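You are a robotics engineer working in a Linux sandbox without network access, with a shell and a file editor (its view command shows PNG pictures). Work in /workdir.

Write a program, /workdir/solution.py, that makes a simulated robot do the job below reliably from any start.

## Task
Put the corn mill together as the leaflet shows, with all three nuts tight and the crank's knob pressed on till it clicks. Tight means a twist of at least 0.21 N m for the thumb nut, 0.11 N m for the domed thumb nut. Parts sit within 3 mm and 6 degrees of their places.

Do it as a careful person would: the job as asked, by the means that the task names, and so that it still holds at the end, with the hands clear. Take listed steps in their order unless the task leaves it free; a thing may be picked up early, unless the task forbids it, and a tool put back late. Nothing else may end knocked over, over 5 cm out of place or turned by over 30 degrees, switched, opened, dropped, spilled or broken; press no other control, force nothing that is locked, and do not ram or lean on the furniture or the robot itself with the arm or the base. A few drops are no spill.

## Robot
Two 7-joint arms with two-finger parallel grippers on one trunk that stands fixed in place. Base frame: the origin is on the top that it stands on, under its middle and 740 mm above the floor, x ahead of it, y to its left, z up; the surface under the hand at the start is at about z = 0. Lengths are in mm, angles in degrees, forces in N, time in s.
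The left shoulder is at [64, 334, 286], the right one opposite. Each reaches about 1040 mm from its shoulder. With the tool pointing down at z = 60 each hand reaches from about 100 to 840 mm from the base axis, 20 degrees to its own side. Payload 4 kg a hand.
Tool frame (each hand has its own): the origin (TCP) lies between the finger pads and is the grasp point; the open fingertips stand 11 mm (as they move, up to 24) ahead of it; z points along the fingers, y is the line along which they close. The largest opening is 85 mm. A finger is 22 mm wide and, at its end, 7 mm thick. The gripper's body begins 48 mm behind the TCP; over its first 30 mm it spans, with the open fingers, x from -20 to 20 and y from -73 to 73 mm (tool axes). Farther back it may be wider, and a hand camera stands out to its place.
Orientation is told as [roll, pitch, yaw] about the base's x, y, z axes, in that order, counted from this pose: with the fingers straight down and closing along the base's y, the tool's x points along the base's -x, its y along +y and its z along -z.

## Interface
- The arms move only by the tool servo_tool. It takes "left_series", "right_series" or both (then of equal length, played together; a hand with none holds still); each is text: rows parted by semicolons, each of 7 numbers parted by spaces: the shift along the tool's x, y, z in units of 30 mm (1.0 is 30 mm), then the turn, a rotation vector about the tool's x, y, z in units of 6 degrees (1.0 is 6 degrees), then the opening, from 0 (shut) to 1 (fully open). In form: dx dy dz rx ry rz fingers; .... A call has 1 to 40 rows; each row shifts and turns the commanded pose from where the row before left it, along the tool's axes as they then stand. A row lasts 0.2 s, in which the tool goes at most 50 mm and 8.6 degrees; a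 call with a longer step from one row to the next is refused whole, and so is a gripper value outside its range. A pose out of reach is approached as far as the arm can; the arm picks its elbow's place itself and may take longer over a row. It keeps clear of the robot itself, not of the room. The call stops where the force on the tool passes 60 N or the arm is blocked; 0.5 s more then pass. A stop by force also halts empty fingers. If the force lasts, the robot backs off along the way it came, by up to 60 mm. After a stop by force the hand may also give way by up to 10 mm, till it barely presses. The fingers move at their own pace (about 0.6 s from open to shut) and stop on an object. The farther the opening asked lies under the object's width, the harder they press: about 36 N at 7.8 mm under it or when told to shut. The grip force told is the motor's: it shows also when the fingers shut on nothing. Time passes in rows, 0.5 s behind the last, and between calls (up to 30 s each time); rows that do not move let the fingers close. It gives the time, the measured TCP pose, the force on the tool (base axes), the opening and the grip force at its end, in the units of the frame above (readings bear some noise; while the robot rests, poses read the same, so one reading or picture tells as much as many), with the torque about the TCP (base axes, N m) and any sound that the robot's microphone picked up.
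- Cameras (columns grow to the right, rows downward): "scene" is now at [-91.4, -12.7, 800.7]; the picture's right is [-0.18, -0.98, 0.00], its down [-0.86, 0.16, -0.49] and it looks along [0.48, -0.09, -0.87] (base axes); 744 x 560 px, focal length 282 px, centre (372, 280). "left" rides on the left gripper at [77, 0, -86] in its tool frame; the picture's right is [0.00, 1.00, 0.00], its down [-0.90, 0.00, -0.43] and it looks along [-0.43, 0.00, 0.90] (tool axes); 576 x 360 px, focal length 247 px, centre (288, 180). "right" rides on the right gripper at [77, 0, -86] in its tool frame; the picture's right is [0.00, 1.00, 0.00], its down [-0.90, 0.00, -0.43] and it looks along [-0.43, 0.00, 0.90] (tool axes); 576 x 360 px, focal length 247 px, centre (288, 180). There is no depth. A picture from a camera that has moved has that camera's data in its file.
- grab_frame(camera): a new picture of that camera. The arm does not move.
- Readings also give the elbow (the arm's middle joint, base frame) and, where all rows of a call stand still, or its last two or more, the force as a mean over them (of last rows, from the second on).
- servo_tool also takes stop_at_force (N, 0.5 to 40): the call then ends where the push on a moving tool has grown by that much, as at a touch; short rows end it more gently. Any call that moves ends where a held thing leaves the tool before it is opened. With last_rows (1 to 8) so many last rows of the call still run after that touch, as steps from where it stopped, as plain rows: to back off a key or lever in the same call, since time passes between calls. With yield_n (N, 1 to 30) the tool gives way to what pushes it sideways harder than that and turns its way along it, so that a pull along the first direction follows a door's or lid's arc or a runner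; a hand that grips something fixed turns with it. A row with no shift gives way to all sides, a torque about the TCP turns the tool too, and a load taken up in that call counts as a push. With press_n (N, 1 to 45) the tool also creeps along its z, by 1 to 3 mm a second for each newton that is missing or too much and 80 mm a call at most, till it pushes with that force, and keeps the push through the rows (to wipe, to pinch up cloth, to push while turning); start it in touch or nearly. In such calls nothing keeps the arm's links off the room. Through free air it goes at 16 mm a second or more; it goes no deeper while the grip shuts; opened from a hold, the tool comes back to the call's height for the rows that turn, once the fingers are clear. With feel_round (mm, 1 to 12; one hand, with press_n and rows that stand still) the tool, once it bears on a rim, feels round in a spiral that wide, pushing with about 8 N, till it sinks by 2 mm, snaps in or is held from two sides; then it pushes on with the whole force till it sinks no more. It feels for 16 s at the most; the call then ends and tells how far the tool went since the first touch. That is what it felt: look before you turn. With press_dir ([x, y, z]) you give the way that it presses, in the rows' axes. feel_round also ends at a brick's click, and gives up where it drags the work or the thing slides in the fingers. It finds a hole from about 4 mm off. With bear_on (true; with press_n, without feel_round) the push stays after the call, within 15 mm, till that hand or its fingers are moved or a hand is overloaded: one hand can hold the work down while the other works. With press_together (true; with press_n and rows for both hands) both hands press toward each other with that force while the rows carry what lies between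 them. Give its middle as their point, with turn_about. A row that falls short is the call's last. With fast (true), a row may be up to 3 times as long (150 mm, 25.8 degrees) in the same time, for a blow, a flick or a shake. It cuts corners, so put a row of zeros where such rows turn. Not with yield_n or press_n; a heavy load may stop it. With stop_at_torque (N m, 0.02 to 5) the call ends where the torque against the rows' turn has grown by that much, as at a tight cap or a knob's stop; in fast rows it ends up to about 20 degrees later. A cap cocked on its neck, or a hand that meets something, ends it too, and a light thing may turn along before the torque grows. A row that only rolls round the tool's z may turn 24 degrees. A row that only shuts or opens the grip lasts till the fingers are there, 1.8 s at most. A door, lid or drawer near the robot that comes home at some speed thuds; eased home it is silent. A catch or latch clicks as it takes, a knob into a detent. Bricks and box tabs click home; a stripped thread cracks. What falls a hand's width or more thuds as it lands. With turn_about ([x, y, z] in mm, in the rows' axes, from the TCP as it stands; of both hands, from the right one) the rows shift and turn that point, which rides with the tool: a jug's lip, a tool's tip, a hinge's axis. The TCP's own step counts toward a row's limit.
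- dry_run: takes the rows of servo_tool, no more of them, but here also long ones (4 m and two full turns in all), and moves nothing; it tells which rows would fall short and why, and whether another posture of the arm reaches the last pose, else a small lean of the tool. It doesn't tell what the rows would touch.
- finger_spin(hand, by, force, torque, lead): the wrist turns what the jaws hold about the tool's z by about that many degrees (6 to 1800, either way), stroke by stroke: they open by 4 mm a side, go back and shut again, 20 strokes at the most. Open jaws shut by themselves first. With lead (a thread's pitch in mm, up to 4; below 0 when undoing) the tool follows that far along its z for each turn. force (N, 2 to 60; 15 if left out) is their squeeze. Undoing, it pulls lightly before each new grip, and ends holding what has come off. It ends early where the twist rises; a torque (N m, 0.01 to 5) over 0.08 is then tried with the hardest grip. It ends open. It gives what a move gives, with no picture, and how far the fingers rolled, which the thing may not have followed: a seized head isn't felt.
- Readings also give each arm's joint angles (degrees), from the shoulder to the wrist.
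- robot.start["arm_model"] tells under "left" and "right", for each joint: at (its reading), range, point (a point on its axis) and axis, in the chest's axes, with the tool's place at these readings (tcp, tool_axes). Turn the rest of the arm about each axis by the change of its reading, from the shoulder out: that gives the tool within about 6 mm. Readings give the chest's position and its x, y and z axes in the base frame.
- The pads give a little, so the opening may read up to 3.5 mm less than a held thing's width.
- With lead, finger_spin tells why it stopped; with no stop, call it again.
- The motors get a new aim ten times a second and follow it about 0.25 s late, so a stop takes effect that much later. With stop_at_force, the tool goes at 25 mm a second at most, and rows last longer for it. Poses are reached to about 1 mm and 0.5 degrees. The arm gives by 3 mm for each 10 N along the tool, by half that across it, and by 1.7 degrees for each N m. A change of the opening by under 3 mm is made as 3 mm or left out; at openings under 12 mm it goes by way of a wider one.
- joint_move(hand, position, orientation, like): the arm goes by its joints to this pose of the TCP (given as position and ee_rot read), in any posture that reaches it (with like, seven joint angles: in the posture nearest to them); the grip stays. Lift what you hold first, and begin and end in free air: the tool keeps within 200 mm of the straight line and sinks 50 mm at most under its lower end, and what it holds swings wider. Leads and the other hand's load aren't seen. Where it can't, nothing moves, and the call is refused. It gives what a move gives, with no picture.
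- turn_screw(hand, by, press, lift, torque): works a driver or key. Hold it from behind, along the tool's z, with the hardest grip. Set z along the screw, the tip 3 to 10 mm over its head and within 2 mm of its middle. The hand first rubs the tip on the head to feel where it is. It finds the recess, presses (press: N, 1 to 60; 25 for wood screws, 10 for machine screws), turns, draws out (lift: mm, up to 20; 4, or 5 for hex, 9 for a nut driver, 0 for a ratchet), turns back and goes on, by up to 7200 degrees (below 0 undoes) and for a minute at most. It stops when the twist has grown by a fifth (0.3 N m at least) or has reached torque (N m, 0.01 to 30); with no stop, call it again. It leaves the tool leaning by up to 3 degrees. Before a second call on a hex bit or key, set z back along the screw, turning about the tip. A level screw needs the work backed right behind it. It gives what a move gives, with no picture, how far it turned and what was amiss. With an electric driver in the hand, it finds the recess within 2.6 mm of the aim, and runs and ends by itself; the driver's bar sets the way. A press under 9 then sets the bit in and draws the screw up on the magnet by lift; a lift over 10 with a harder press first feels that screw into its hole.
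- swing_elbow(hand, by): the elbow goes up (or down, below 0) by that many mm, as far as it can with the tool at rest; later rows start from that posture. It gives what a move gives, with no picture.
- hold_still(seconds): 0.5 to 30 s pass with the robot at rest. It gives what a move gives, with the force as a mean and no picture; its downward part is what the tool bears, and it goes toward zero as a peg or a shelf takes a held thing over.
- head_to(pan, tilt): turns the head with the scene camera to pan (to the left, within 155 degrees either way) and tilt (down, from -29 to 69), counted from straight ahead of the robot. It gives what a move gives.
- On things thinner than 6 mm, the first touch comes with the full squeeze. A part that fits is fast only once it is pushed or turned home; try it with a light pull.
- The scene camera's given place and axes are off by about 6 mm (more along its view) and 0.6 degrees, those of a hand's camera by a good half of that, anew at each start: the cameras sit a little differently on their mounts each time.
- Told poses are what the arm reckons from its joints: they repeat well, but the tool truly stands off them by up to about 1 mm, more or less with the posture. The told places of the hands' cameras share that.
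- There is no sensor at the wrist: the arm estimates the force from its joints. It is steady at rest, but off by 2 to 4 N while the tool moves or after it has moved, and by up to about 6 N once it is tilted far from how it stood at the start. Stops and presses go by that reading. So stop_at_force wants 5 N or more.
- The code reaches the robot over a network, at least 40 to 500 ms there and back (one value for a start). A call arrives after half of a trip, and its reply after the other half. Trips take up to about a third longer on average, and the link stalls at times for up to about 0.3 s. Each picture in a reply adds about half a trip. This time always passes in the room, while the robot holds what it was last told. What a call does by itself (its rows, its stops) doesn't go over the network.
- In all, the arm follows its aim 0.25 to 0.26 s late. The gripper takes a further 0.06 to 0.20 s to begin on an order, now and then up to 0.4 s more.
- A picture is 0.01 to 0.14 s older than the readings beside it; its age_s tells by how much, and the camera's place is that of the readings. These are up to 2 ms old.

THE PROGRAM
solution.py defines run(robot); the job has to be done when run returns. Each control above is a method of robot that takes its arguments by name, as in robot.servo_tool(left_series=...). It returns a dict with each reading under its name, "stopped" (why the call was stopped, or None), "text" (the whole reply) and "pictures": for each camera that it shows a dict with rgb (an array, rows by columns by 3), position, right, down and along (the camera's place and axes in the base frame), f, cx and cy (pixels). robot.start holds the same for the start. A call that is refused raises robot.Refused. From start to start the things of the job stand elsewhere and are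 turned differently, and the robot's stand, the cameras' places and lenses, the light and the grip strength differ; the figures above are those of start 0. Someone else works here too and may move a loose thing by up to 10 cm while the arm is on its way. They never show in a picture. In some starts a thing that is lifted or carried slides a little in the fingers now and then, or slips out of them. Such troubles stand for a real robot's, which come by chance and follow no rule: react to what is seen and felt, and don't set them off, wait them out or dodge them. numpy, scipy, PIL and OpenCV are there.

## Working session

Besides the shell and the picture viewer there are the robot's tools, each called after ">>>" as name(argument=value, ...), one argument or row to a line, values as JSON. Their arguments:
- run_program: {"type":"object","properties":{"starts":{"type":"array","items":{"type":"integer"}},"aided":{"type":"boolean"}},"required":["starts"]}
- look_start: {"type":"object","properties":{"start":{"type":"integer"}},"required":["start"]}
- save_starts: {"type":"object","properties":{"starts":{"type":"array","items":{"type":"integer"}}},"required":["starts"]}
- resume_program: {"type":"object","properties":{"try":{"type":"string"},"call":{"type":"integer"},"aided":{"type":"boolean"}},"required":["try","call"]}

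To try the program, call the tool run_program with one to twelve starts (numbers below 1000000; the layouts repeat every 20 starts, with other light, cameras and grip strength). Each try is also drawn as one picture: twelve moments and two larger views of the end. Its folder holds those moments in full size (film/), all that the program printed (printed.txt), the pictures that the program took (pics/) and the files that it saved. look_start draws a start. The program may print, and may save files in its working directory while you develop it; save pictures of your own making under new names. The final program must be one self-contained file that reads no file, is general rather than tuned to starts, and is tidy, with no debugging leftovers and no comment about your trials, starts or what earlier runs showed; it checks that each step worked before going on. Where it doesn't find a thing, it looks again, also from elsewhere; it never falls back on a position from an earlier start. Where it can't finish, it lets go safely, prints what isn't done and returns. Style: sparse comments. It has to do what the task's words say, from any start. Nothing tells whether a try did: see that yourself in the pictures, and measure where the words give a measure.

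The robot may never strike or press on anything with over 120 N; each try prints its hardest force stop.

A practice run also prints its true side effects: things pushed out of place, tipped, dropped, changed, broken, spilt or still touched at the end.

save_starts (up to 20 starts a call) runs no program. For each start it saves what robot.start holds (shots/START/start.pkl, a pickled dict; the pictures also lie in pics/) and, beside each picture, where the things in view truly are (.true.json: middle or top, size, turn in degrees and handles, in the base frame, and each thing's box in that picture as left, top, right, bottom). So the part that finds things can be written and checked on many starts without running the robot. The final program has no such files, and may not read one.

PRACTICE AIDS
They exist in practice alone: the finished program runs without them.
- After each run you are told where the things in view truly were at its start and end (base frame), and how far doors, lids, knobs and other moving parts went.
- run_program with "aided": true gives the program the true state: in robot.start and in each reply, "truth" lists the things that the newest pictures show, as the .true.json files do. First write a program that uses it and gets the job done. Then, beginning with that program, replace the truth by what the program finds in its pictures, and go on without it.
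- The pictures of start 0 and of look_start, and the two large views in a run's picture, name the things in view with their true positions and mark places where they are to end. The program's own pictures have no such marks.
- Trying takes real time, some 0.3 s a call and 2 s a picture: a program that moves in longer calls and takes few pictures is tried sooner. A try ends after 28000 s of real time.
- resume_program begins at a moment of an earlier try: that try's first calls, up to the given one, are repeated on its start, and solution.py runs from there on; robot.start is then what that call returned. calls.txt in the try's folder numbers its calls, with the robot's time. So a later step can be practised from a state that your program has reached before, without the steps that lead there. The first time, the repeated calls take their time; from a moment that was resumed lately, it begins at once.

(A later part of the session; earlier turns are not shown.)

```bash
cd /workdir && cat src/g_fit.py src/h_find.py
```

```text
class Outline:
    """Those edges of a thing that a view should show."""

    def __init__(self, view, thing, others=(), spacing=2.5, edges=None):
        self.view, self.thing, self.edges, self.share = view, thing, edges, 1.0
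        if edges is None:
            eye = apply(inverse(thing.T), view.eye)
            edges = thing.model.edges(eye, spacing * np.linalg.norm(eye - thing.model.middle) / view.f)
            edges = edges[~thing.model.hides(edges[:, :3], eye)]
            self.edges = edges[view.shows(apply(thing.T, edges[:, :3]), [o for o in others if o is not thing])]
            self.share = len(self.edges) / max(len(edges), 1)

    def pixels(self, T=None):
        T = self.thing.T if T is None else T
        return self.view.project(self.edges[:, :3] @ np.swapaxes(T[..., :3, :3], -1, -2) + T[..., None, :3, 3])

    def normals(self, T=None):
        T = self.thing.T if T is None else T
        along = self.view.project(apply(T, self.edges[:, :3] + 0.1 * self.edges[:, 3:])) - self.pixels(T)
        return unit(along[:, ::-1] * [1, -1])

    def match(self, reach):
        """For each point the picture's nearest clear edge: its pixel, the normal, and how sure it is."""
        pixels, normals, (width, height) = self.pixels(), self.normals(), self.view.size
        offsets = np.arange(-round(4 * reach) - 6, round(4 * reach) + 7) / 2
        probes = np.clip(pixels[:, None] + offsets[:, None] * normals[:, None], 1, [width - 2, height - 2])
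        probes[..., 1] += self.view.direction(normals)[:, None] * height
        c = cv2.remap(self.view.contrast.reshape(-1, width), probes.astype(np.float32), None, cv2.INTER_CUBIC) / View.SCALE
        before, here, after = c[:, 5:-7], c[:, 6:-6], c[:, 7:-5]
        sure = sureness(here - np.minimum(c[:, :-12], c[:, 12:])) * ((here > before) & (here >= after))
        peaks = offsets[6:-6] + 0.25 * (after - before) / np.maximum(2 * here - before - after, 1e-6)
        best = np.arange(len(c)), np.argmax(sure * np.abs(here) ** 0.25 * np.exp(-0.5 * (offsets[6:-6] / reach) ** 2), 1)
        return pixels + np.clip(peaks[best], -2 * reach, 2 * reach)[:, None] * normals, normals, sure[best]

    def score(self):
        """The share of the edges that the picture bears out."""
        if len(self.edges) < 8:
            return 0.0
        targets, _, sure = self.match(1.0)
        return float(np.mean(sure * np.exp(-np.sum((targets - self.pixels()) ** 2, 1) / (2 * 0.7 ** 2))))

    def rough_scores(self, T, shifts):
        """Scores of the pose T under many small shifts."""
        poses = np.tile(T, (len(shifts), 1, 1))
        poses[:, :3, 3] += shifts
        u, v = np.clip(np.rint(self.pixels(poses)).astype(int), 0, self.view.size - 1).transpose(2, 0, 1)
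        return self.view.ridges[self.view.direction(self.normals(T)), v, u].mean(1) / 255


def adjust(outlines, place, spread, reaches=(2.5, 1.5, 1.0, 0.7)):
    """Finds the numbers, of the given spread about 0, with which place() lays the outlines on the pictures."""
    outlines, spread = [o for o in outlines if len(o.edges)], np.asarray(spread, float)
    x = np.zeros(len(spread))
    for reach in reaches if outlines else ():
        place(x)
        targets, normals, sure = map(np.concatenate, zip(*[o.match(reach) for o in outlines]))

        def misses(values):
            place(values)
            return np.sum((np.vstack([o.pixels() for o in outlines]) - targets) * normals, 1)
        miss = misses(x)
        J = np.stack([(misses(x + step) - miss) * 100 for step in np.eye(len(x)) / 100], 1)
        step = np.zeros(len(x))
        for _ in range(4):
            weighted = J.T * sure / (1 + ((miss + J @ step) / (0.6 * reach)) ** 2)
            step = -np.linalg.solve(weighted @ J + np.diag(spread ** -2.0), weighted @ miss + x / spread ** 2)
        x += step
    place(x)
    return x


def twist(values):
    """A shift and a turn from six numbers."""
    return shift(*values[:3]) @ turn(values[3:], 1)


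def pad_edges():
    """The edges of the wide open finger pads that their camera sees, in the tool frame."""
    far, near, face, seam, back, root, tip = -9.9, 9.6, 42.25, 45.05, 50.35, -24.9, 9.9
    lines = np.array([[(far, face, root), (far, face, tip)], [(far, face, tip), (near, face, tip)],
                      [(near, face, tip), (near, back, tip)], [(near, seam, root), (near, seam, tip)],
                      [(near, back, root), (near, back, tip)], [(near, seam, root), (near, back, root)]])
    return np.vstack([segment(0.85 * a + 0.15 * b, 0.15 * a + 0.85 * b, 1.0)
                      for side in (-1, 1) for a, b in lines * [1, side, 1]])


def calibrate(arm, views):
    """Finds how the camera sits on the hand from its own open fingers; tells how well they fit."""
    outlines = [Outline(view, Thing(MAST, view.tool), edges=pad_edges()) for view in views]
    told, across = arm.camera, np.arange(-10, 10.1, 0.5)
    shifts = np.array(list(itertools.product(across, across, range(-18, 19, 2))))

    def place(values):
        arm.camera = told @ twist(values + rough)
        for view in views:
            view.T = view.tool @ arm.camera
    rough = np.zeros(6)
    place(rough)
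    rough[:3] = shifts[np.argmax(sum(o.rough_scores(o.thing.T, -shifts @ o.view.T[:3, :3].T) for o in outlines))]
    adjust(outlines, place, [3, 3, 5, 0.2, 0.2, 0.3], (2, 1.5, 1, 1, 0.7))
    return np.mean([o.score() for o in outlines])


# ---------------------------------------------------------------- finding things

# Log red and log blue over green, counted from the table's: the two ends of a look's range, and its width.
LOOKS = {'grey': ((0.11, 0.08), (0.15, 0.13), 0.06), 'cream': ((0.10, 0.06), (0.18, -0.08), 0.06),
         'wood': ((0.22, -0.14), (0.50, -0.60), 0.08), 'brass': ((0.10, -0.08), (0.40, -1.00), 0.10),
         'brown': ((0.28, 0.00), (0.70, -0.35), 0.12), 'red': ((0.25, -0.02), (1.70, -0.08), 0.08)}
CELL = 2.0


def colour_masks(view, room):
    """For each look, how well each pixel has it (0 to 255)."""
    log = np.log(view.soft(0.8) + 8)
    chroma, free = log[..., [0, 2]] - log[..., [1]], view.unblocked(0.0)
    table = chroma[::3, ::3][free & (room.edge_distance(view.on_level(view.pixels()[::3, ::3])) > 0)]
    if len(table) < 100:
        return {look: np.zeros(chroma.shape[:2], np.uint8) for look in LOOKS}
    chroma -= np.median(table[table.sum(1) < np.percentile(table.sum(1), 15) + 0.12], 0)
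    foreign, masks = np.clip(np.linalg.norm(chroma, axis=-1) / 0.05 - 1, 0, 1), {}
    for look, (a, b, width) in LOOKS.items():
        way = np.subtract(b, a)
        off = chroma - a - np.clip((chroma - a) @ way / (way @ way), 0, 1)[..., None] * way
        masks[look] = np.exp(-0.5 * np.sum(off ** 2, -1) / width ** 2) * foreign
    masks['grey'] = np.maximum(masks['grey'], view.rgb.min(2) > 235)
    return {look: (255 * mask * view.full_size(free)).astype(np.uint8) for look, mask in masks.items()}


@functools.cache
def top_view(model, angles):
    """The pose of a thing that rests at this roll and pitch, the height of its top, and templates of that top by yaw."""
    rest = turn(X, angles[0]) @ turn(Y, angles[1]) @ shift(*-model.middle)
    rest = raised(rest, -apply(rest, model.hull)[:, 2].min()) if any(angles) else shift(*-model.middle[:2])
    level = abs(rest[2, 2]) > 0.999
    n = math.ceil((np.linalg.norm(apply(rest, model.hull)[:, :2], axis=1).max() + 10) / CELL)
    ticks, levels = np.arange(-n, n + 1) * CELL, np.arange(1.0, apply(rest, model.hull)[:, 2].max(), 1.5)
    heights = np.zeros((len(ticks), len(ticks)))
    for z in levels:
        points = apply(inverse(rest), np.stack(np.meshgrid(ticks, ticks, [z]), -1)[:, :, 0])
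        heights[np.any([s.distance(points) < 0.5 for s in model.solids if s.look == model.look], 0)] = z
    top = (heights > 0).astype(np.float32)
    rim = cv2.dilate(top, np.ones((9, 9))) - cv2.dilate(top, np.ones((3, 3)))
    if model.look == 'grey' and level:  # steel mirrors the table, except on top
        top *= heights > np.percentile(heights[heights > 0], 80) - 3
    template = top / top.sum() - 0.7 * rim / rim.sum()
    period = (model.period or 1) if level else 360
    yaws = np.linspace(0, period, math.ceil(period / min(20, 1000 / model.radius)), endpoint=False)
    turned = [cv2.warpAffine(template, cv2.getRotationMatrix2D((n, n), -yaw, 1), template.shape) for yaw in yaws]
    return rest, np.percentile(heights[top > 0], [50, 90]).mean(), dict(zip(yaws, turned))


def guesses(view, room, model, angles, count):
    """Poses at which the picture has a patch of the thing's colour and shape."""
    rest, level, templates = top_view(model, angles)
    view.masks = view.masks or colour_masks(view, room)
    xs, ys = [np.arange(max(-half, at - 480), min(half, at + 480), CELL)
              for half, at in zip(room.HALF + 40, apply(inverse(room.table), view.eye))]
    points = apply(room.table, np.stack(np.meshgrid(xs, ys, [level]), -1)[:, :, 0])
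    plan = cv2.remap(view.masks[model.look], view.project(points).astype(np.float32), None, cv2.INTER_LINEAR) / np.float32(255)
    best, yaws, found = np.zeros_like(plan), np.zeros_like(plan), []
    for yaw, template in templates.items():
        answer = cv2.filter2D(plan, -1, template, borderType=cv2.BORDER_CONSTANT)
        yaws[answer > best], best = yaw, np.maximum(best, answer)
    for _ in range(count):
        i, j = np.unravel_index(best.argmax(), best.shape)
        if best[i, j] < 0.2:
            break
        found.append(shift(*points[i, j, :2]) @ turn(Z, yaws[i, j] + heading(room.table[:, 0])) @ rest)
        cv2.circle(best, (int(j), int(i)), round(model.radius / CELL / 2) + 4, 0, -1)
    return found


def spun(thing, degrees):
    """The thing's pose, turned about the upright through its middle."""
    return shift(*thing.centre) @ turn(Z, degrees) @ shift(*-thing.centre) @ thing.T


def has_yaw(thing):
    return bool(thing.model.period) or abs(thing.T[2, 2]) < 0.9


def seek(thing, views, others, reach, turns=(0,)):
    """Slides and turns the thing on its level to where its edges lie best on the pictures'; gives a rough score."""
    best, others = (-1.0, thing.T), [other for other in others if other is not thing]
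    for T in [spun(thing, angle) for angle in turns]:
        trial = Thing(thing.model, T)
        outlines = [Outline(view, trial, others, 3 + thing.model.radius / 20) for view in views]
        outlines = [o for o in outlines if len(o.edges) > 4]
        if outlines:
            step = 1.2 * min(np.linalg.norm(o.view.eye - trial.centre) / o.view.f for o in outlines)
            ticks = np.arange(-math.ceil(reach / step), math.ceil(reach / step) + 1) * step
            shifts = np.stack(np.meshgrid(ticks, ticks, [0]), -1).reshape(-1, 3)
            scores = sum(o.rough_scores(T, shifts) * o.share for o in outlines) / (sum(o.share for o in outlines) + 0.1)
            if scores.max() > best[0]:
                best = scores.max(), shift(*shifts[scores.argmax()]) @ T
    score, thing.T = best
    return score


def settle(thing, views, others, spread=3.0):
    """Fits the thing's place on its level; tells how well the pictures bear it out, and how much of it they show."""
    start, centre = thing.T, thing.centre

    def place(values):
        thing.T = shift(*centre) @ twist([values[0], values[1], 0, 0, 0, values[2]]) @ shift(*-centre) @ start
    outlines = [Outline(view, thing, others) for view in views]
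    turning = min(4, 30 * spread / thing.model.radius) if has_yaw(thing) else 1e-3
    adjust(outlines, place, [spread, spread, turning], (2, 1.3, 1, 0.7))
    return support(outlines)


def support(outlines):
    shares = np.array([o.share for o in outlines])
    return float(shares @ [o.score() for o in outlines] / max(shares.sum(), 1e-6)), float(shares.max(initial=0))


def flips(thing):
    """Turns about the upright that leave the thing's patch of colour much the same."""
    if not has_yaw(thing) or thing.model.period in (90, 180) and abs(thing.T[2, 2]) > 0.9:
        return (0,)
    return (0, 90, 180, 270) if thing.model is DRAWER else (0, 180)


def sightings(view, room, model, angles, count, others):
    """Things of this shape that the picture may show."""
    found = []
    for T in guesses(view, room, model, angles, count):
        guess = Thing(model, T)
        if any(other.distance(guess.centre[None])[0] < -2 for other in others):
            continue
        for flip in flips(guess):
            thing = Thing(model, spun(guess, flip))
            turns = np.arange(-2, 3) * min(8, 300 / model.radius) if has_yaw(thing) else (0,)
            seek(thing, [view], others, 7 + 0.13 * model.radius, turns)
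            score, share = settle(thing, [view], others)
            if score > 0.28 and share > 0.3 and room.has_space_for(thing):
                found.append(thing)
    return found


def poses_near(place, model, angles, views, others):
    """The ways in which a thing that rests so, and faces any way, fits best round this place."""
    start, count = Thing(model, shift(*place[:2]) @ top_view(model, angles)[0]), max(3, round(model.radius / 7))
    turns = np.linspace(0, 360, 8 * count, endpoint=False).reshape(8, count) if has_yaw(start) else [(0,)]
    things = [Thing(model, start.T) for _ in turns]
    scores = [seek(thing, views, others, 4 + 0.3 * model.radius, some) for thing, some in zip(things, turns)]
    return [things[i] for i in np.argsort(scores)[-3:]]


def evidence(thing, views, known):
    """How well the views bear the thing out, counting no edge that lies on a known thing."""
    weight = total = 0.0
    close = close_ups(thing, views)
    for view in views:
        copy = Thing(thing.model, thing.T)
        if view in close:  # from close by, the camera's own error shows
            settle(copy, [view], known, 1.0)
        outline = Outline(view, copy, known)
        count = len(outline.edges)
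        if count:
            behind = view.on_level(outline.pixels(), 1.0)
            for other in known:
                bare = ~other.hides(behind, view.eye, -1.5)
                outline.edges, behind = outline.edges[bare], behind[bare]
            worth = (outline.share * len(outline.edges) / count * 400 / np.linalg.norm(view.eye - thing.centre)) ** 2
            weight, total = weight + worth, total + worth * outline.score()
    return total / (weight + 0.15)


def overlap(thing, other):
    near = np.linalg.norm(thing.centre - other.centre) < thing.model.radius + other.model.radius
    return near and other.distance(thing.hull).min() < -1.5


def close_ups(thing, views):
    return [view for view in views if np.linalg.norm(view.eye - thing.centre) < 270
            and angle_between(view.eye - thing.centre, Z) > 22 and view.shows(thing.hull[::9]).mean() > 0.7]


def showing(thing, views):
    """The views that show the thing; two slanting close-ups are better than all others."""
    close = close_ups(thing, views)
    return close if len(close) > 1 else [view for view in views if view.shows(thing.hull[::9]).mean() > 0.2
                                         and np.linalg.norm(view.eye - thing.centre) < 500 + 2 * thing.model.radius]


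def identify(candidates, views, known, wanted):
    """Picks the candidates that the views bear out best, as many of each kind as are wanted; also gives the runners-up."""
    distinct, found, wanted = [], [], list(wanted)
    for thing in candidates:
        if not any(thing.model is other.model and same_place(thing, other) for other in distinct):
            settle(thing, showing(thing, views), known)
            distinct.append(thing)
    while True:
        scores = {thing: evidence(thing, showing(thing, views), known + found) for thing in distinct
                  if thing.model in wanted and not any(overlap(thing, other) for other in known + found)}
        distinct = sorted(scores, key=scores.get, reverse=True)
        if not distinct or scores[distinct[0]] < 0.38:
            return found, distinct[:2]
        note('found', distinct[0].name, scores[distinct[0]], distinct[0].centre, distinct[0].T[2, 2], [(round(float(scores[t]), 2), t.name, round(np.linalg.norm(t.centre - distinct[0].centre)), round(float(t.T[2, 2]), 1)) for t in distinct[1:3]])
        found.append(distinct.pop(0))
        wanted.remove(found[-1].model)


def same_place(thing, other):
    return thing.distance(other.hull).max() < 1.5 and (
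        np.abs(thing.T - other.T)[:3, 0 if thing.model.period == 360 else 2].max() < 0.1)


def refit(thing, view, others, spread=3.0):
    """Fits the thing near where it was last seen; tells the score and how much of it the view shows."""
    start = thing.T
    kept = settle(thing, [view], others, spread), thing.T
    thing.T = start
    seek(thing, [view], others, 7, np.arange(-2, 3) * min(4, 120 / thing.model.radius) if has_yaw(thing) else (0,))
    support_ = settle(thing, [view], others)
    if support_[0] < kept[0][0] + 0.08:
        support_, thing.T = kept
    return support_


def fit_along(thing, view, others, place, values):
    """Fits a thing that has one way to move, place(value) being its pose on its base; gives the score and the value."""
    def rough(value):
        thing.own = place(value)
        outline = Outline(view, thing, others, 3.0)
        return outline.rough_scores(thing.T, np.zeros((1, 3)))[0] * min(1, 4 * outline.share) if len(outline.edges) else 0

    def fit(start):
        def put(more):
            thing.own = place(start + more[0])
        put([0])
        outlines = [Outline(view, thing, others)]
        value = start + adjust(outlines, put, [1.0], (2, 1.3, 1, 0.7))[0]
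        score, share = support(outlines)
        return score * min(1, 4 * share), value
    score, value = max(map(fit, sorted(values, key=rough)[-5:]))
    thing.own = place(value)
    return score, value


def fit_in_hand(load, view):
    """Notes how far the load has slid down between the fingers, if it plainly has."""
    start, down, kept = load.own, unit(-load.base.T[2, :3] * [1, 0, 1]), Outline(view, load).score()
    most = np.clip(22 - (apply(start, load.model.hull) @ down).min(), 10, 32)
    score, by = fit_along(load, view, (), lambda by: shift(*by * down) @ start, np.arange(0, most, 0.7))
    note('in hand', load.name, kept, by, score)
    if by < 3 or score < max(kept + 0.1, 0.28):
        load.own = start


def shows_label(view, case, others):
    """Whether the pale label lies where the case's front has it; None if the picture cannot tell."""
    patch = np.array(list(itertools.product(range(55, 92, 4), [-61], range(22, 40, 4))))
    greens = []
    for points in apply(case.T, patch), apply(case.T, patch * [-1, 1, 1]), apply(case.T, patch * [1, 1, 0.5] + 48 * Z):
        u, v = np.rint(view.project(points[view.shows(points, others)])).astype(int).T
        colour = np.log(view.rgb[v, u] + 8.0)
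        greens.append(np.median(colour[:, 1] - colour[:, 0]) if len(u) > 8 else np.nan)
    note('label', np.array(greens))
    return None if np.isnan(greens[0] - np.fmin(*greens[1:])) else bool(greens[0] - np.fmin(*greens[1:]) > 0.17)


def find_leaflet(view, room):
    """The pose of the leaflet, a light sheet full of print that stands on the table; None if there is none."""
    light = np.log(view.soft(0.7).min(2) + 8)
    sheet = cv2.morphologyEx(light, cv2.MORPH_CLOSE, np.ones((9, 9)))
    free = view.full_size(view.unblocked(100.0))
    printed = np.minimum(cv2.blur(np.minimum(sheet - light, 0.3) * free, (11, 11)), 0.1)
    grid = np.array(list(itertools.product(np.linspace(-1, 1, 8), [0], np.linspace(-1, 1, 6))))
    border = np.abs(grid).max(1) == 1

    def best(places, yaw, margin):
        face = turn(Z, yaw) @ LEANING @ shift(z=148.5)
        inner, outer = [view.project(places[:, None] + apply(face, grid * [210 + by, 0, 148.5 + by])) for by in (-margin, margin)]
        inner, outer = [tuple(np.clip(np.rint(p).astype(int), 0, view.size - 1).T[::-1]) for p in (inner, outer)]
        step = np.clip(sheet[inner] - sheet[outer], -0.15, 0.15) * free[inner] * free[outer]
        scores = (step[border].mean(0) + printed[inner].mean(0)) * (unit(places - view.eye) @ face[:3, 1] > 0.3)
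        return scores.max(), places[scores.argmax()].tolist(), yaw
    places = apply(room.table, list(itertools.product(range(-400, 401, 20), range(-600, 601, 20), [0])))
    rough = sorted(best(places, yaw, 25) for yaw in range(0, 360, 10))[-2:]
    around = np.array(list(itertools.product(range(-40, 41, 4), range(-40, 41, 4), [0])))
    score, place, yaw = max(best(place + around, yaw + by, 6) for _, place, yaw in rough for by in range(-12, 13))
    note('leaflet', score)
    return shift(*place) @ turn(Z, yaw) if score > 0.1 else None
```

```bash
cd /workdir && cat src/i_plan.py
```

```text
# ---------------------------------------------------------------- choosing grips

def pitched(*angles):
    return [(0, angle) for angle in angles]


# How each part can come to rest, as roll and pitch; the handiest way first.
RESTS = {DRAWER: [(0, 0), (-90, 0), (-3.1, 90), (-3.1, -90), (-4, 180)], RING_BURR: pitched(0, 90, 180), SPINDLE: pitched(92.1),
         CONE_BURR: pitched(0, 106.2, 180), HOPPER: pitched(0, 63, 180), SLEEVE: pitched(0, 90),
         BUSH: pitched(0, 90, 69.4, 180), THUMB_NUT: pitched(0, 90, 180), SETTING_RING: pitched(0, 90),
         CRANK: [(0, 0), (90, 0), (-90, 0), (0, 193)], DOMED_NUT: pitched(0, 90, 145, 180), KNOB: pitched(0, 83, 180),
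         CASE: pitched(0), HOLDER: pitched(0), BRIDGE: [(0, 0), (90, 0)]}
HOVER = 95.0


class Grip:
    """A way to hold a part, given by the pose of the fingertips' middle in the part's frame."""

    def __init__(self, tip, width, tilt, cost=0.0):
        self.T = tip @ shift(z=-fingertip(width))
        self.width, self.wide, self.tilt, self.cost = width, min(width + 16, FULL_GAP), tilt, cost
        self.hand = np.vstack([hand_spheres(self.wide), hand_spheres(width)[:24]])


def grips(at, width, tilts=(0, 15, 30, 45), yaws=(0,), past=22.0, cost=0.0, best=0.0, frame=np.eye(4)):
    """Grips whose pads cover the upright through `at`, end at its height, and reach no farther than `past` beyond it."""
    found = []
    for yaw, tilt in itertools.product(yaws, tilts):
        cos, sin = abs(math.cos(math.radians(tilt))), math.sin(math.radians(tilt))
        ahead, up = 11 * cos - max(11 * (cos ** 2 - sin ** 2), 22 * cos - past), math.copysign(11 * sin, 90 - tilt)
        for side in (1, -1) if tilt % 180 else (1,):
            tip = frame @ shift(*at) @ turn(Z, yaw) @ tool_pose((side * ahead, 0, up), 0, side * tilt)
            found.append(Grip(tip, width, side * tilt, cost + abs(tilt - best) / 3))
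    return found


def lying_grips(low, width, past):
    """Grips on a round part that lies on its side, slanting so that it can be stood up."""
    return grips((0, 0, low), width, (40, 50, 60), past=past, cost=3)


def righting_grips(low, high, width, past):
    """Grips that move a round part as it lies, or take it from underneath."""
    return grips((0, 0, low), width, (90,), past=past) + grips((0, 0, high), width, (110, 122, 135, 160, 180), past=past)


def end_grips(length, past):
    """Grips on the two ends of a round part that has rolled up against something."""
    return grips((0, 0, -past), length, (0,), cost=25, frame=shift(z=length / 2) @ turn(X, 90))


def stabbing(at, depth, yaw, tilt, most=np.inf):
    """The pose of fingertips that point through `at` and end this depth under it."""
    bite = (depth - 11 * abs(math.sin(math.radians(tilt)))) / math.cos(math.radians(tilt))
    return tool_pose(at, yaw, tilt) @ shift(z=min(bite, most))


# Grips that put a part on the mill, and those that only move it about on the table.
GRIPS = {
    DRAWER: [grip for x in (-20, 20) for grip in grips((x, -42.5, 30), 7.8, (0, 20, 40), (0, 180))]
            + [grip for x in (-37.6, 37.6) for grip in grips((x, -22, 21), 5, (0, 20), (90, 270), cost=8)],
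    RING_BURR: grips((0, 0, 9.5), 55.6) + lying_grips(9.5, 55.6, 22),
    SPINDLE: grips((0, 0, 94), 9.8, (0, 30, 60)) + grips((0, 0, 88), 9.8, (45, 55, 65), past=5.2, cost=3),
    CONE_BURR: grips((0, 0, 19), 21.4) + grips((0, 0, 19), 21.4, (50, 60, 70), past=8, cost=3),
    HOPPER: grips((0, 51.3, 43.5), 4.8) + grips((0, -51.3, 43.5), 4.8),
    SLEEVE: grips((0, 0, 48), 19.8) + lying_grips(46, 19.8, 8.4),
    BRIDGE: grips((0, 0, 2), 32) + [grip for x in (-58, 58) for grip in grips((x, 0, 2), 32, cost=15)],
    BUSH: grips((0, 0, 13.5), 26.8) + lying_grips(13.5, 26.8, 11.5),
    THUMB_NUT: grips((0, 0, 3), 29.4) + lying_grips(2, 29.4, 12.5),
    SETTING_RING: grips((0, 0, 2), 33.3) + lying_grips(2, 33.3, 14.5),
    CRANK: grips((36, 0, 2), 13.8, (0, 15, 30), (0, 180)),
    DOMED_NUT: grips((0, 0, 2), 24.7, (0,)) + grips((0, 0, 1.6), 24.7, (15, 30)) + lying_grips(1.6, 24.7, 10.5),
    KNOB: grips((0, 0, 22), 31.8, (0,)) + grips((0, 0, 21), 31.8, (25, 35, 45, 55, 65), past=13, cost=8, best=42),
}
SPARE_GRIPS = {
    DRAWER: grips((0, 63, 19), 5, (0,), (0, 180), cost=8)
            + [grip for x in (-37.6, 37.6) for grip in grips((x, 15, 21), 5, (0, 40, 52), (90, 270), cost=8)]
            + [grip for x in (-20, 20) for grip in grips((x, -42.5, 30), 7.8, (52,), (0, 180))]
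            + grips((0, 0, 51), 17.4, (0, 40, 52), (0, 90, 180, 270), cost=20, frame=shift(z=23.5) @ turn(X, 90)),
    RING_BURR: righting_grips(2, 17, 55.6, 12) + end_grips(25.8, -10),
    SPINDLE: grips((0, 0, 65), 9.8, (90,), past=5.7),
    CONE_BURR: grips((0, 0, 19.5), 21.4, (90, 105), past=7) + grips((0, 0, 12), 37.4, (125, 140, 160, 180)),
    HOPPER: grips((0, 0, 12), 66, (110, 122, 135)),
    SLEEVE: grips((0, 0, 30), 19.8, (90,), past=8.4) + end_grips(76, 2),
    BRIDGE: [grip for x in (-75, 75) for grip in grips((x, 0, 2), 32, (0, 30), cost=20)],
    BUSH: righting_grips(7, 22.2, 26.8, 11.5) + end_grips(23.6, 2),
    THUMB_NUT: righting_grips(-2, 13.3, 29.4, 12.5) + end_grips(14.8, 5),
    SETTING_RING: grips((0, 0, -3), 33.3, (90,), past=12) + end_grips(15.6, 6),
    CRANK: grips((PIN_X, 0, 12.5), 7.8, (40, 50, 60), (90, 270), past=8, cost=8)
           + [grip for roll in (-90, 90) for grip in grips((0, 0, -6), 11.8, (0, 30), (0, 180), frame=shift(36, 0, 6) @ turn(X, roll))],
    DOMED_NUT: righting_grips(-5, 15, 24.7, 10.5) + end_grips(19, 4),
    KNOB: righting_grips(22, 43.3, 31.8, 12) + end_grips(44.8, 3),
}
FORKS = [Grip(stabbing((PIN_X, 0, 6), 14, by + 180 * (tilt > 0), tilt, 9), 22, tilt, abs(by) / 8)
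         for by in (0, 15, -15, 30, -30, 45, -45) for tilt in (45, 60, 72, -60, -72)]


class Plan:
    """An arm, a grip, and the tool's pose in the part's frame."""

    def __init__(self, cost, arm, grip, hold):
        self.cost, self.arm, self.grip, self.hold = cost, arm, grip, hold


def strain(arm, tool, top, hand, ignore, least=1.5):
    """How awkward it is to come straight down to this tool pose from that height: inf if it cannot be done."""
    corner = 2.6 * abs(tool[2, 0] * tool[2, 2])  # by which a slanting pad stands out of its spheres
    if (apply(tool, hand[:, :3])[:, 2] - hand[:, 3]).min() < max(corner, 0.3):
        return np.inf
    ends = [arm.chain.posture(raised(tool, h)) for h in (0, top)]
    if ends[0] is None or ends[1] is None or np.abs(ends[0] - ends[1]).max() > 60:
        return np.inf
    qs = [arm.chain.refine(raised(tool, h), ends[0] + (ends[1] - ends[0]) * h / top) for h in (0, 8, *np.arange(20, top, 22), top)]
    if any(q is None for q in qs):
        return np.inf
    qs = np.array(qs)
    free, slack = arm.room.clearance(arm, qs, hand, ignore, other=False).min(), arm.chain.slack(qs)
    if free < least or slack < 3:
        return np.inf
    crowding = max(280 - np.linalg.norm((tool[:3, 3] - arm.twin.foot)[:2]), 0) / 8
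    return (max(15 - free, 0) + 60 / slack + max(np.abs(qs[:, 6]).max() - 70, 0) / 10 + max(45 - qs[:, 3].min(), 0) / 3
            + crowding + arm.reluctance(tool))


def best_spin(arm, thing, T, hold, hand, top, ignore=(), least=1.5):
    """Of the turns about its axis that the thing allows at T, the one that strains the arm least: (strain, turn)."""
    def cost(spin):
        tool = T @ spin @ hold
        sideways, slant = abs(tool[2, 1]), angle_between(tool[:3, 2], -Z)
        if sideways > 0.3 or slant > 71:
            return np.inf
        return strain(arm, tool, top, hand, [thing, *ignore], least) + 40 * sideways + max(slant - 55, 0)
    return min(((cost(spin), spin) for spin in (turn(Z, angle) for angle in range(0, 360, thing.model.period or 15))), key=first)


def ways_to_take(thing, arms, choice, ignore=()):
    """Plans to pick the thing up, those with the plainest grips first."""
    for grip, arm in itertools.product(sorted(choice, key=lambda grip: grip.cost), arms):
        cost, spin = best_spin(arm, thing, thing.T, grip.T, grip.hand, HOVER, ignore, 2.5)
        if cost < np.inf:
            yield Plan(grip.cost + cost, arm, grip, spin @ grip.T)


def plan_move(takes, thing, goal, top, ignore=()):
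    """The best of these plans for lowering the thing onto the goal from that height, or None."""
    best = np.inf, None
    for plan in takes:
        if best[0] < plan.grip.cost + 4:
            break
        cost = plan.cost + best_spin(plan.arm, thing, goal, plan.grip.T, plan.grip.hand, top, ignore)[0]
        best = min(best, (cost, plan), key=first)
    return best[1]


def restings(model, place, rest):
    """The poses, one for each way of facing, in which a part can rest so at this place."""
    yaws = range(0, 360, 45) if model.period or rest[1] % 180 else (0,)
    return [shift(*place[:2]) @ turn(Z, yaw) @ top_view(model, rest)[0] for yaw in yaws]


def rests_up_to(thing):
    """The rests that are handier than the one that the thing is in, and that one."""
    rests, axes = RESTS[thing.model], [0, 1, 2] if thing.model.period == 360 else [2]
    return rests[:1 + np.argmin([np.linalg.norm((top_view(thing.model, rest)[0] - thing.T)[2, axes]) for rest in rests])]


def upright_grips(model):
    return [grip for grip in GRIPS[model] if grip.tilt == 0]


def plan_from_above(thing, arms):
    plan = min(ways_to_take(thing, arms, upright_grips(thing.model)), key=lambda plan: plan.cost, default=None)
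    if plan is None:
        raise NoPlan(f'the {thing.name} is out of reach')
    return plan


def plan_drag(thing, arms):
    """An arm, its pose with a fingertip on the thing, and a shift that draws the thing into the open or tips it upright."""
    room, hull, hand = arms[0].room, thing.hull, hand_spheres(0)
    below = hull[np.linalg.norm((hull - hull.mean(0))[:, :2], axis=1) < 10]

    def space(points):
        return min(room.edge_distance(points).min(), room.open_space(points, thing).min(), 80)

    def worth(way):
        rolling = 0 if thing.T[2, 2] > 0.9 else abs(way @ thing.T[:3, 1]) - 2 * way @ thing.T[:3, 2]
        return space(hull + way) - space(hull) + rolling
    ways = [way for way in circle(70, 0, 28)[:, :3] if len(below) and worth(way) > 15
            and all(space(hull + share * way) > min(space(hull), 5) - 0.5 for share in (0.2, 0.5, 1))]
    for way in sorted(ways, key=worth, reverse=True)[:4]:
        tools = [tool_pose([*hull.mean(0)[:2], below[:, 2].max()], yaw, tilt) @ shift(-11 * np.sign(tilt), 0, -fingertip(0))
                 for yaw in range(0, 360, 45) for tilt in (20, -20, 40, -40)]
        cost, arm, tool = min(((sum(strain(arm, T, HOVER, hand, [thing]) for T in (tool, shift(*way) @ tool)), arm, tool)
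                               for arm in arms for tool in tools), key=first)
        if cost < np.inf:
            return arm, tool, way
    raise NoPlan(f'no grip suits the {thing.name}')


def elbow_room(arm, seat):
    """How far the arm stays from the walls as it turns a nut on that seat, and its elbow swings to either side."""
    postures = [(tool, arm.chain.posture(tool)) for tool in (seat @ tool_pose(25 * Z, yaw) for yaw in (0, 120, 240))]
    swung = [arm.chain.refine(tool, q + [0, 0, by, 0, 0, 0, 0]) for tool, q in postures if q is not None for by in (-50, 50)]
    bodies = [arm.chain.spheres(q, COARSE_HAND) for q in swung if q is not None]
    return min(((arm.room.wall_distance(centres) - radii).min() for centres, radii in bodies), default=-np.inf)


def hanging(yaw, sag):
    """The crank's pose on the case; its end sags by the play that it has on the spindle."""
    return shift(z=190) @ turn(Z, yaw) @ shift(12) @ turn(Y, sag) @ shift(-12)


def plan_fork(arms, crank, level):
    """How one hand forks the end of the crank, lying level at that pose, and leaves the other room to turn the nut."""
    hand, best = hand_spheres(40), Plan(np.inf, None, None, None)
    nut_hold = raised(level, 13) @ upright_grips(DOMED_NUT)[0].T
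    for arm in arms:
        turning = [arm.twin.chain.posture(raised(nut_hold @ turn(Z, yaw), h)) for yaw in range(0, 360, 45) for h in (0, 70)]
        turning = np.array([q for q in turning if q is not None])
        cramped = max(30 - elbow_room(arm.twin, raised(level, 13)), 0)
        for grip in FORKS if len(turning) > 8 else ():
            cost = grip.cost + cramped + strain(arm, level @ grip.T, 60, hand, [crank])
            if cost < best.cost:
                gap = gaps(arm.twin.body(turning, hand[::2]), arm.body(arm.chain.posture(level @ grip.T), hand[::2])).min()
                cost += max(70 - gap, 0) / 2
                if gap > 25 and cost < best.cost:
                    best = Plan(cost, arm, grip, grip.T)
    return best
```

```bash
cd /workdir && cat src/j_scout.py
```

```text
# ---------------------------------------------------------------- looking around

# Things that may be taken for each other are told apart together; the big ones come first.
KINDS = ([CASE], [DRAWER], [HOPPER], [HOLDER], [BRIDGE], [CRANK], [KNOB], [RING_BURR, SLEEVE, SLEEVE, CONE_BURR],
         [BUSH, THUMB_NUT, THUMB_NUT, SETTING_RING], [DOMED_NUT])
IN_HOLDER = shift(z=8)


def alike(model, other):
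    return model is other or any(model in kind and other in kind for kind in KINDS)


class Station:
    """A tool pose from which an arm's camera sees the target clear of the fingers, slanting towards the yaw."""

    def __init__(self, arm, target, yaw, slant, distance):
        sight = apply(arm.camera, distance * unit(np.array([0, -0.24, 1])))
        self.arm, self.T, self.distance = arm, tool_pose(target, yaw, slant - 12) @ shift(*-sight), distance
        self.q, hand = arm.chain.posture(self.T), hand_spheres(FULL_GAP)
        self.free = (self.q is not None and (apply(self.T, hand[:, :3])[:, 2] - hand[:, 3]).min() > arm.room.floor
                     and arm.room.clearance(arm, self.q, hand, other=False)[0] > 25)

    def covers(self, points, things=()):
        lens = self.arm.lens
        lens.T = self.T @ self.arm.camera
        row = lens.project(points)[:, 1] / lens.size[1]
        return lens.shows(points, things, 15) & (row < 0.63) & (np.linalg.norm(points - lens.eye, axis=1) < self.distance + 100)

    def effort(self):
        return 1 + np.abs(self.q - self.arm.q).max() / 250

    def visit(self):
        """The picture from there, or None if the arm finds no way."""
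        try:
            self.arm.travel(self.T)
        except NoWay:
            return None
        if self.arm.gap < 60:
            self.arm.fingers(FULL_GAP)
        return self.arm.room.look(self.arm)


class Scout:
    """Keeps the places of the room's things true to what the cameras show."""

    def __init__(self, room):
        self.room, self.cells, self.searches, self.examined, self.surveyed = room, None, {}, set(), False
        self.suspects = []  # sightings that led nowhere; the next search takes only close-ups for them
        room.inventory = [Thing(model, None, lost=True) for model in itertools.chain([LEAFLET], *KINDS)]
        room.inventory.append(Thing(SPINDLE, IN_HOLDER, room.the(HOLDER)))

    @property
    def free_arms(self):
        return [arm for arm in self.room.arms if arm.load is None]

    @property
    def missing(self):
        return [thing for thing in self.room.inventory if thing.lost and thing.model is not LEAFLET]

    def overview(self, find):
        """What find() makes of the head's picture; the head turns while that is nothing."""
        for pan in None, 0, -25, 25:
            if pan is not None:
                self.room.arms[0].call('head_to', pan=pan, tilt=58)
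            found = find(self.room.look())
            if found is not None:
                return found
        return None

    def survey(self):
        room, leaflet = self.room, self.room.the(LEAFLET)
        for arm in room.arms:
            arm.go(raised(arm.T, max(room.floor + 40 - arm.T[2, 3], 0)))
        room.table = self.overview(find_table)
        if room.table is None:
            raise Trouble('the table is not to be seen')
        cells = apply(room.table, list(itertools.product(range(-385, 386, 22), range(-583, 584, 22), [10])))
        self.cells = cells[room.fixed_distance(cells) > 10]
        for arm in room.arms:
            views = [room.look(arm)]
            arm.park()
            note('calibrated', calibrate(arm, views + [room.look(arm)]))
        leaflet.own = self.overview(lambda view: find_leaflet(view, room))
        leaflet.lost = leaflet.own is None
        views = self.search()
        if not leaflet.lost:
            seek(leaflet, views, room.things, 36, np.arange(-5, 5.1))
            settle(leaflet, views, room.things)
        self.surveyed = True

    def search(self):
        """Looks for all that is lost: first round where it was, then all over the table, ever more closely."""
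        room, views, sighted, doubts, wanted = self.room, [], {}, self.suspects, self.missing
        last = {thing: thing.centre * [1, 1, 0] for thing in wanted if thing.own is not None}
        rounds = [(140, 2, 300, 6), (280, 2, 330, 15)] if last else []
        rounds += [(np.inf, 1, 400, 60), (np.inf, 1, 360, 10), (np.inf, 2, 330, 30)]
        for count, (reach, times, distance, spare) in enumerate(rounds):
            self.set_floor()
            cells = self.cells[room.open_space(self.cells) > 8]
            if reach < np.inf:
                cells = cells[np.linalg.norm(cells[:, None] - list(last.values()), axis=-1).min(1) < reach]
            cells = cells[sum((self.shown(cells, view) for view in views), np.zeros(len(cells))) < times]
            for view in self.sweep(cells, distance, spare):
                views.append(view)
                if last:  # a falling part may have knocked others away
                    self.glance(view)
            for thing in self.missing:
                if thing not in wanted:
                    wanted.append(thing)
                    last[thing] = thing.centre * [1, 1, 0]
            unsure = doubts[:3]
            for _ in range(3):
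                views += [view for thing in unsure for view in self.examine(thing, wanted, sighted)]
                doubts = self.recognise(wanted, views, sighted, anyhow=bool(last) or count > 1)
                unsure = [thing for thing in room.loose if thing in wanted and len(close_ups(thing, views)) < 2
                          and (thing in last or thing.T[2, 2] < 0.99 and thing.model is not KNOB)]
                if not unsure:
                    break
            note('still lost', [thing.name for thing in wanted if thing.lost])
            if not self.missing:
                break
        self.examined -= set(wanted)
        self.examined |= {thing for thing in wanted if not thing.lost and len(close_ups(thing, views)) > 1}
        self.searches, self.suspects = {thing: self.searches.get(thing, 0) + 1 for thing in self.missing}, []
        self.set_floor()
        if room.the(CASE) in wanted and not room.the(CASE).lost:
            self.find_front(room.the(CASE))
        return views

    def set_floor(self):
        room = self.room
        lost = {thing.model for thing in room.inventory if thing.root.lost}
        room.floor = 230.0 if CASE in lost else 185.0 if lost & {SPINDLE, DRAWER} else 100.0

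    def examine(self, thing, wanted, sighted):
        """Takes two slanting pictures from close by, which tell what lies there and how."""
        self.set_floor()
        views, yaw, spread = [], heading(thing.T[:, 2]), 180 if abs(thing.T[2, 2]) > 0.9 else 40
        for _ in range(2):
            view = self.look_closely(thing.hull[::9], 220, yaw, spread, 45)
            if view:
                views.append(view)
                yaw, spread = heading(thing.centre - view.eye) + 180, 110
        others = [other for other in self.room.things if other.root not in wanted]
        for model in {other.model for other in wanted if alike(other.model, thing.model)} if views else ():
            sighted[model, views[0]] = [near for rest in RESTS[model] for near in poses_near(thing.centre, model, rest, views, others)
                                        if self.room.has_space_for(near)]
        return views

    def catch_up(self, needed):
        """Searches for what is lost: once for any thing, three times for those of the needed shapes."""
        if not self.surveyed:
            self.survey()
        if any(self.searches.get(thing, 0) < (3 if thing.model in needed else 1) for thing in self.missing):
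            self.search()

    def distrust(self, model):
        for thing in self.room.loose:
            if thing.model is model:
                self.suspects.append(Thing(model, thing.T))
                thing.lost = True

    def shown(self, cells, view):
        return view.shows(cells, self.room.things, 15) & (np.linalg.norm(cells - view.eye, axis=1) < 520)

    def sweep(self, cells, distance, spare):
        """Takes pictures till they show all but so many of the cells, as far as the arms can."""
        stations = []
        for arm, (x, y) in itertools.product(self.free_arms, np.unique(np.rint(cells[:, :2] / 100), axis=0) * 100):
            target = np.array([x, y, 0])
            for yaw in heading(target - arm.chain.shoulder) + np.array([0, 90, 180, 270]):
                tries = (Station(arm, target, yaw, slant, distance + more) for slant, more in ((5, 0), (20, 80), (-20, 80)))
                stations += itertools.islice((station for station in tries if station.free), 1)
        covered, worth, views = {station: station.covers(cells) for station in stations}, np.ones(len(cells)), []
        while stations and worth.sum() > spare and len(views) < 12:
            stations.sort(key=lambda station: -worth[covered[station]].sum() / station.effort())
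            gains = [worth[station.covers(cells, self.room.things)].sum() / station.effort() for station in stations[:10]]
            if max(gains) < spare / 10:
                break
            station = stations.pop(np.argmax(gains))
            view = station.visit()
            if view:
                views.append(view)
                worth[covered[station]] *= 0.5
                worth[self.shown(cells, view)] = 0
        note('swept', len(cells), len(views), worth.sum())
        return views

    def look_closely(self, points, distance, yaw, spread, slant):
        """A picture of the points, slanting towards about this heading; None if there is none to be had."""
        options = []
        for arm, by, side in itertools.product(self.free_arms, np.linspace(-spread, spread, 9), (1, -1)):
            for less, more in (0, 0), (15, 0), (15, 110):
                station = Station(arm, points.mean(0), yaw + by + 180 * (side < 0), side * (slant - less), distance + more)
                if station.free:
                    shown = station.covers(points, self.room.things).mean()
                    options.append((abs(by) / spread + less / 10 + more / 40 + station.effort() - 6 * shown, station))
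        return next(filter(None, (station.visit() for _, station in sorted(options, key=first)[:4])), None)

    def recognise(self, wanted, views, sighted, anyhow):
        """Places those of the wanted things that the pictures show; gives the doubtful sightings of the others."""
        room, doubts = self.room, []
        for thing in wanted:
            thing.base, thing.lost = None, True
        for kind in (*KINDS, [SPINDLE]):
            things = [thing for thing in wanted if thing.model in kind]
            for model, view in itertools.product(dict.fromkeys(thing.model for thing in things), views):
                for rest in RESTS[model] if anyhow else [RESTS[model][model is KNOB]]:
                    if (model, rest, view) not in sighted:
                        count = kind.count(model) + (1 if model.radius > 55 else 3)
                        sighted[model, rest, view] = sightings(view, room, model, rest, count, room.things)
            candidates = [seen for some in sighted.values() for seen in some if seen.model in kind
                          and (all(np.linalg.norm(seen.centre - other.centre) > 30 for other in self.suspects)
                               or len(close_ups(seen, views)) > 1)]
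            found, runners_up = identify(candidates, views, room.things, [thing.model for thing in things])
            doubts += runners_up
            for seen in found:
                thing = next(thing for thing in things if thing.lost and thing.model is seen.model)
                thing.own, thing.lost = seen.T, False
        spindle, holder = room.the(SPINDLE), room.the(HOLDER)
        if spindle.lost and not holder.lost:
            standing = Thing(SPINDLE, IN_HOLDER, holder)
            note('standing', evidence(standing, showing(standing, views), room.things))
            if evidence(standing, showing(standing, views), room.things) > 0.2:
                spindle.own, spindle.base, spindle.lost = IN_HOLDER, holder, False
            else:
                doubts.insert(0, standing)
        return doubts

    def find_front(self, case):
        """The case's long sides look alike from above; its label tells the front."""
        for _ in range(4):
            face = apply(case.T, list(itertools.product((-73, 0, 73), [-62], (20, 40))))
            view = self.look_closely(face, 280, heading(case.T[:3, 1]), 45, 40)
            if view:
                self.confirm(case, view)
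                if shows_label(view, case, [thing for thing in self.room.things if thing is not case]):
                    return
            case.T = case.T @ turn(Z, 180)
        case.lost = True

    def spot_crank(self):
        """Looks which way the crank on the mill points; small differences are left to the hands."""
        case, crank, things = self.room.the(CASE), self.room.the(CRANK), self.room.things
        view = self.look_closely(apply(case.T, circle(PIN_X, 200, 30)[:, :3]), 240, 0, 180, 15)
        if view:
            self.confirm(case, view)
            start, kept = crank.own, Outline(view, crank, things).score()
            score, by = fit_along(crank, view, things, lambda by: turn(Z, by) @ start, np.arange(-180, 180, 1.5))
            note('crank', kept, by, score)
            if abs(by) < 2.5 or score < max(kept + 0.1, 0.3):
                crank.own = start

    def confirm(self, thing, view):
        """Fits the thing anew and gives the score; where the picture has nothing there, it counts as lost."""
        thing, things = thing.root, self.room.things
        before = thing.T
        score, share = refit(thing, view, things, 0.5 if thing.model is CASE else 3.0)
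        note('confirm', thing.name, score, share, (thing.T - before)[:3, 3], rotvec(inverse(before) @ thing.T)[2])
        if share < 0.15:
            thing.T = before
        elif score < (0.3 if thing.model is CASE else 0.36):
            thing.T, thing.lost = before, True
            raise Trouble(f'the {thing.name} is not where it was')
        return score

    def cross_check(self, thing, view, score):
        """Counts the thing as lost, with its like, if the picture has it facing another way or being one of them."""
        others = [other for other in self.room.things if other is not thing]
        kin = [other for other in self.room.inventory
               if other.base is None and other.model is not thing.model and alike(other.model, thing.model)]
        rivals = [Thing(thing.model, spun(thing, flip)) for flip in flips(thing)[1:]]
        rivals += [Thing(model, thing.T) for model in dict.fromkeys(other.model for other in kin) if thing.T[2, 2] > 0.9]
        scores = [refit(rival, view, others)[0] for rival in rivals]
        note('rivals', np.array(scores))
        if max(scores, default=0) > score + 0.08:
            for other in [thing] + [other for other in kin if other.model is rivals[np.argmax(scores)].model]:
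                other.lost = True
            raise Trouble(f'the {thing.name} is not as it seemed')

    def glance(self, view):
        """Notes which of the loose things in plain sight are no longer at their places."""
        for thing in self.room.loose + [self.room.the(HOLDER)]:
            if not thing.lost and np.linalg.norm(thing.centre - view.eye) < 380 and view.shows(thing.hull[::9]).all():
                score, share = refit(Thing(thing.model, thing.T), view, [other for other in self.room.things if other is not thing])
                thing.lost = share > 0.8 and score < 0.27
                note('glance', thing.name, score, share)
```

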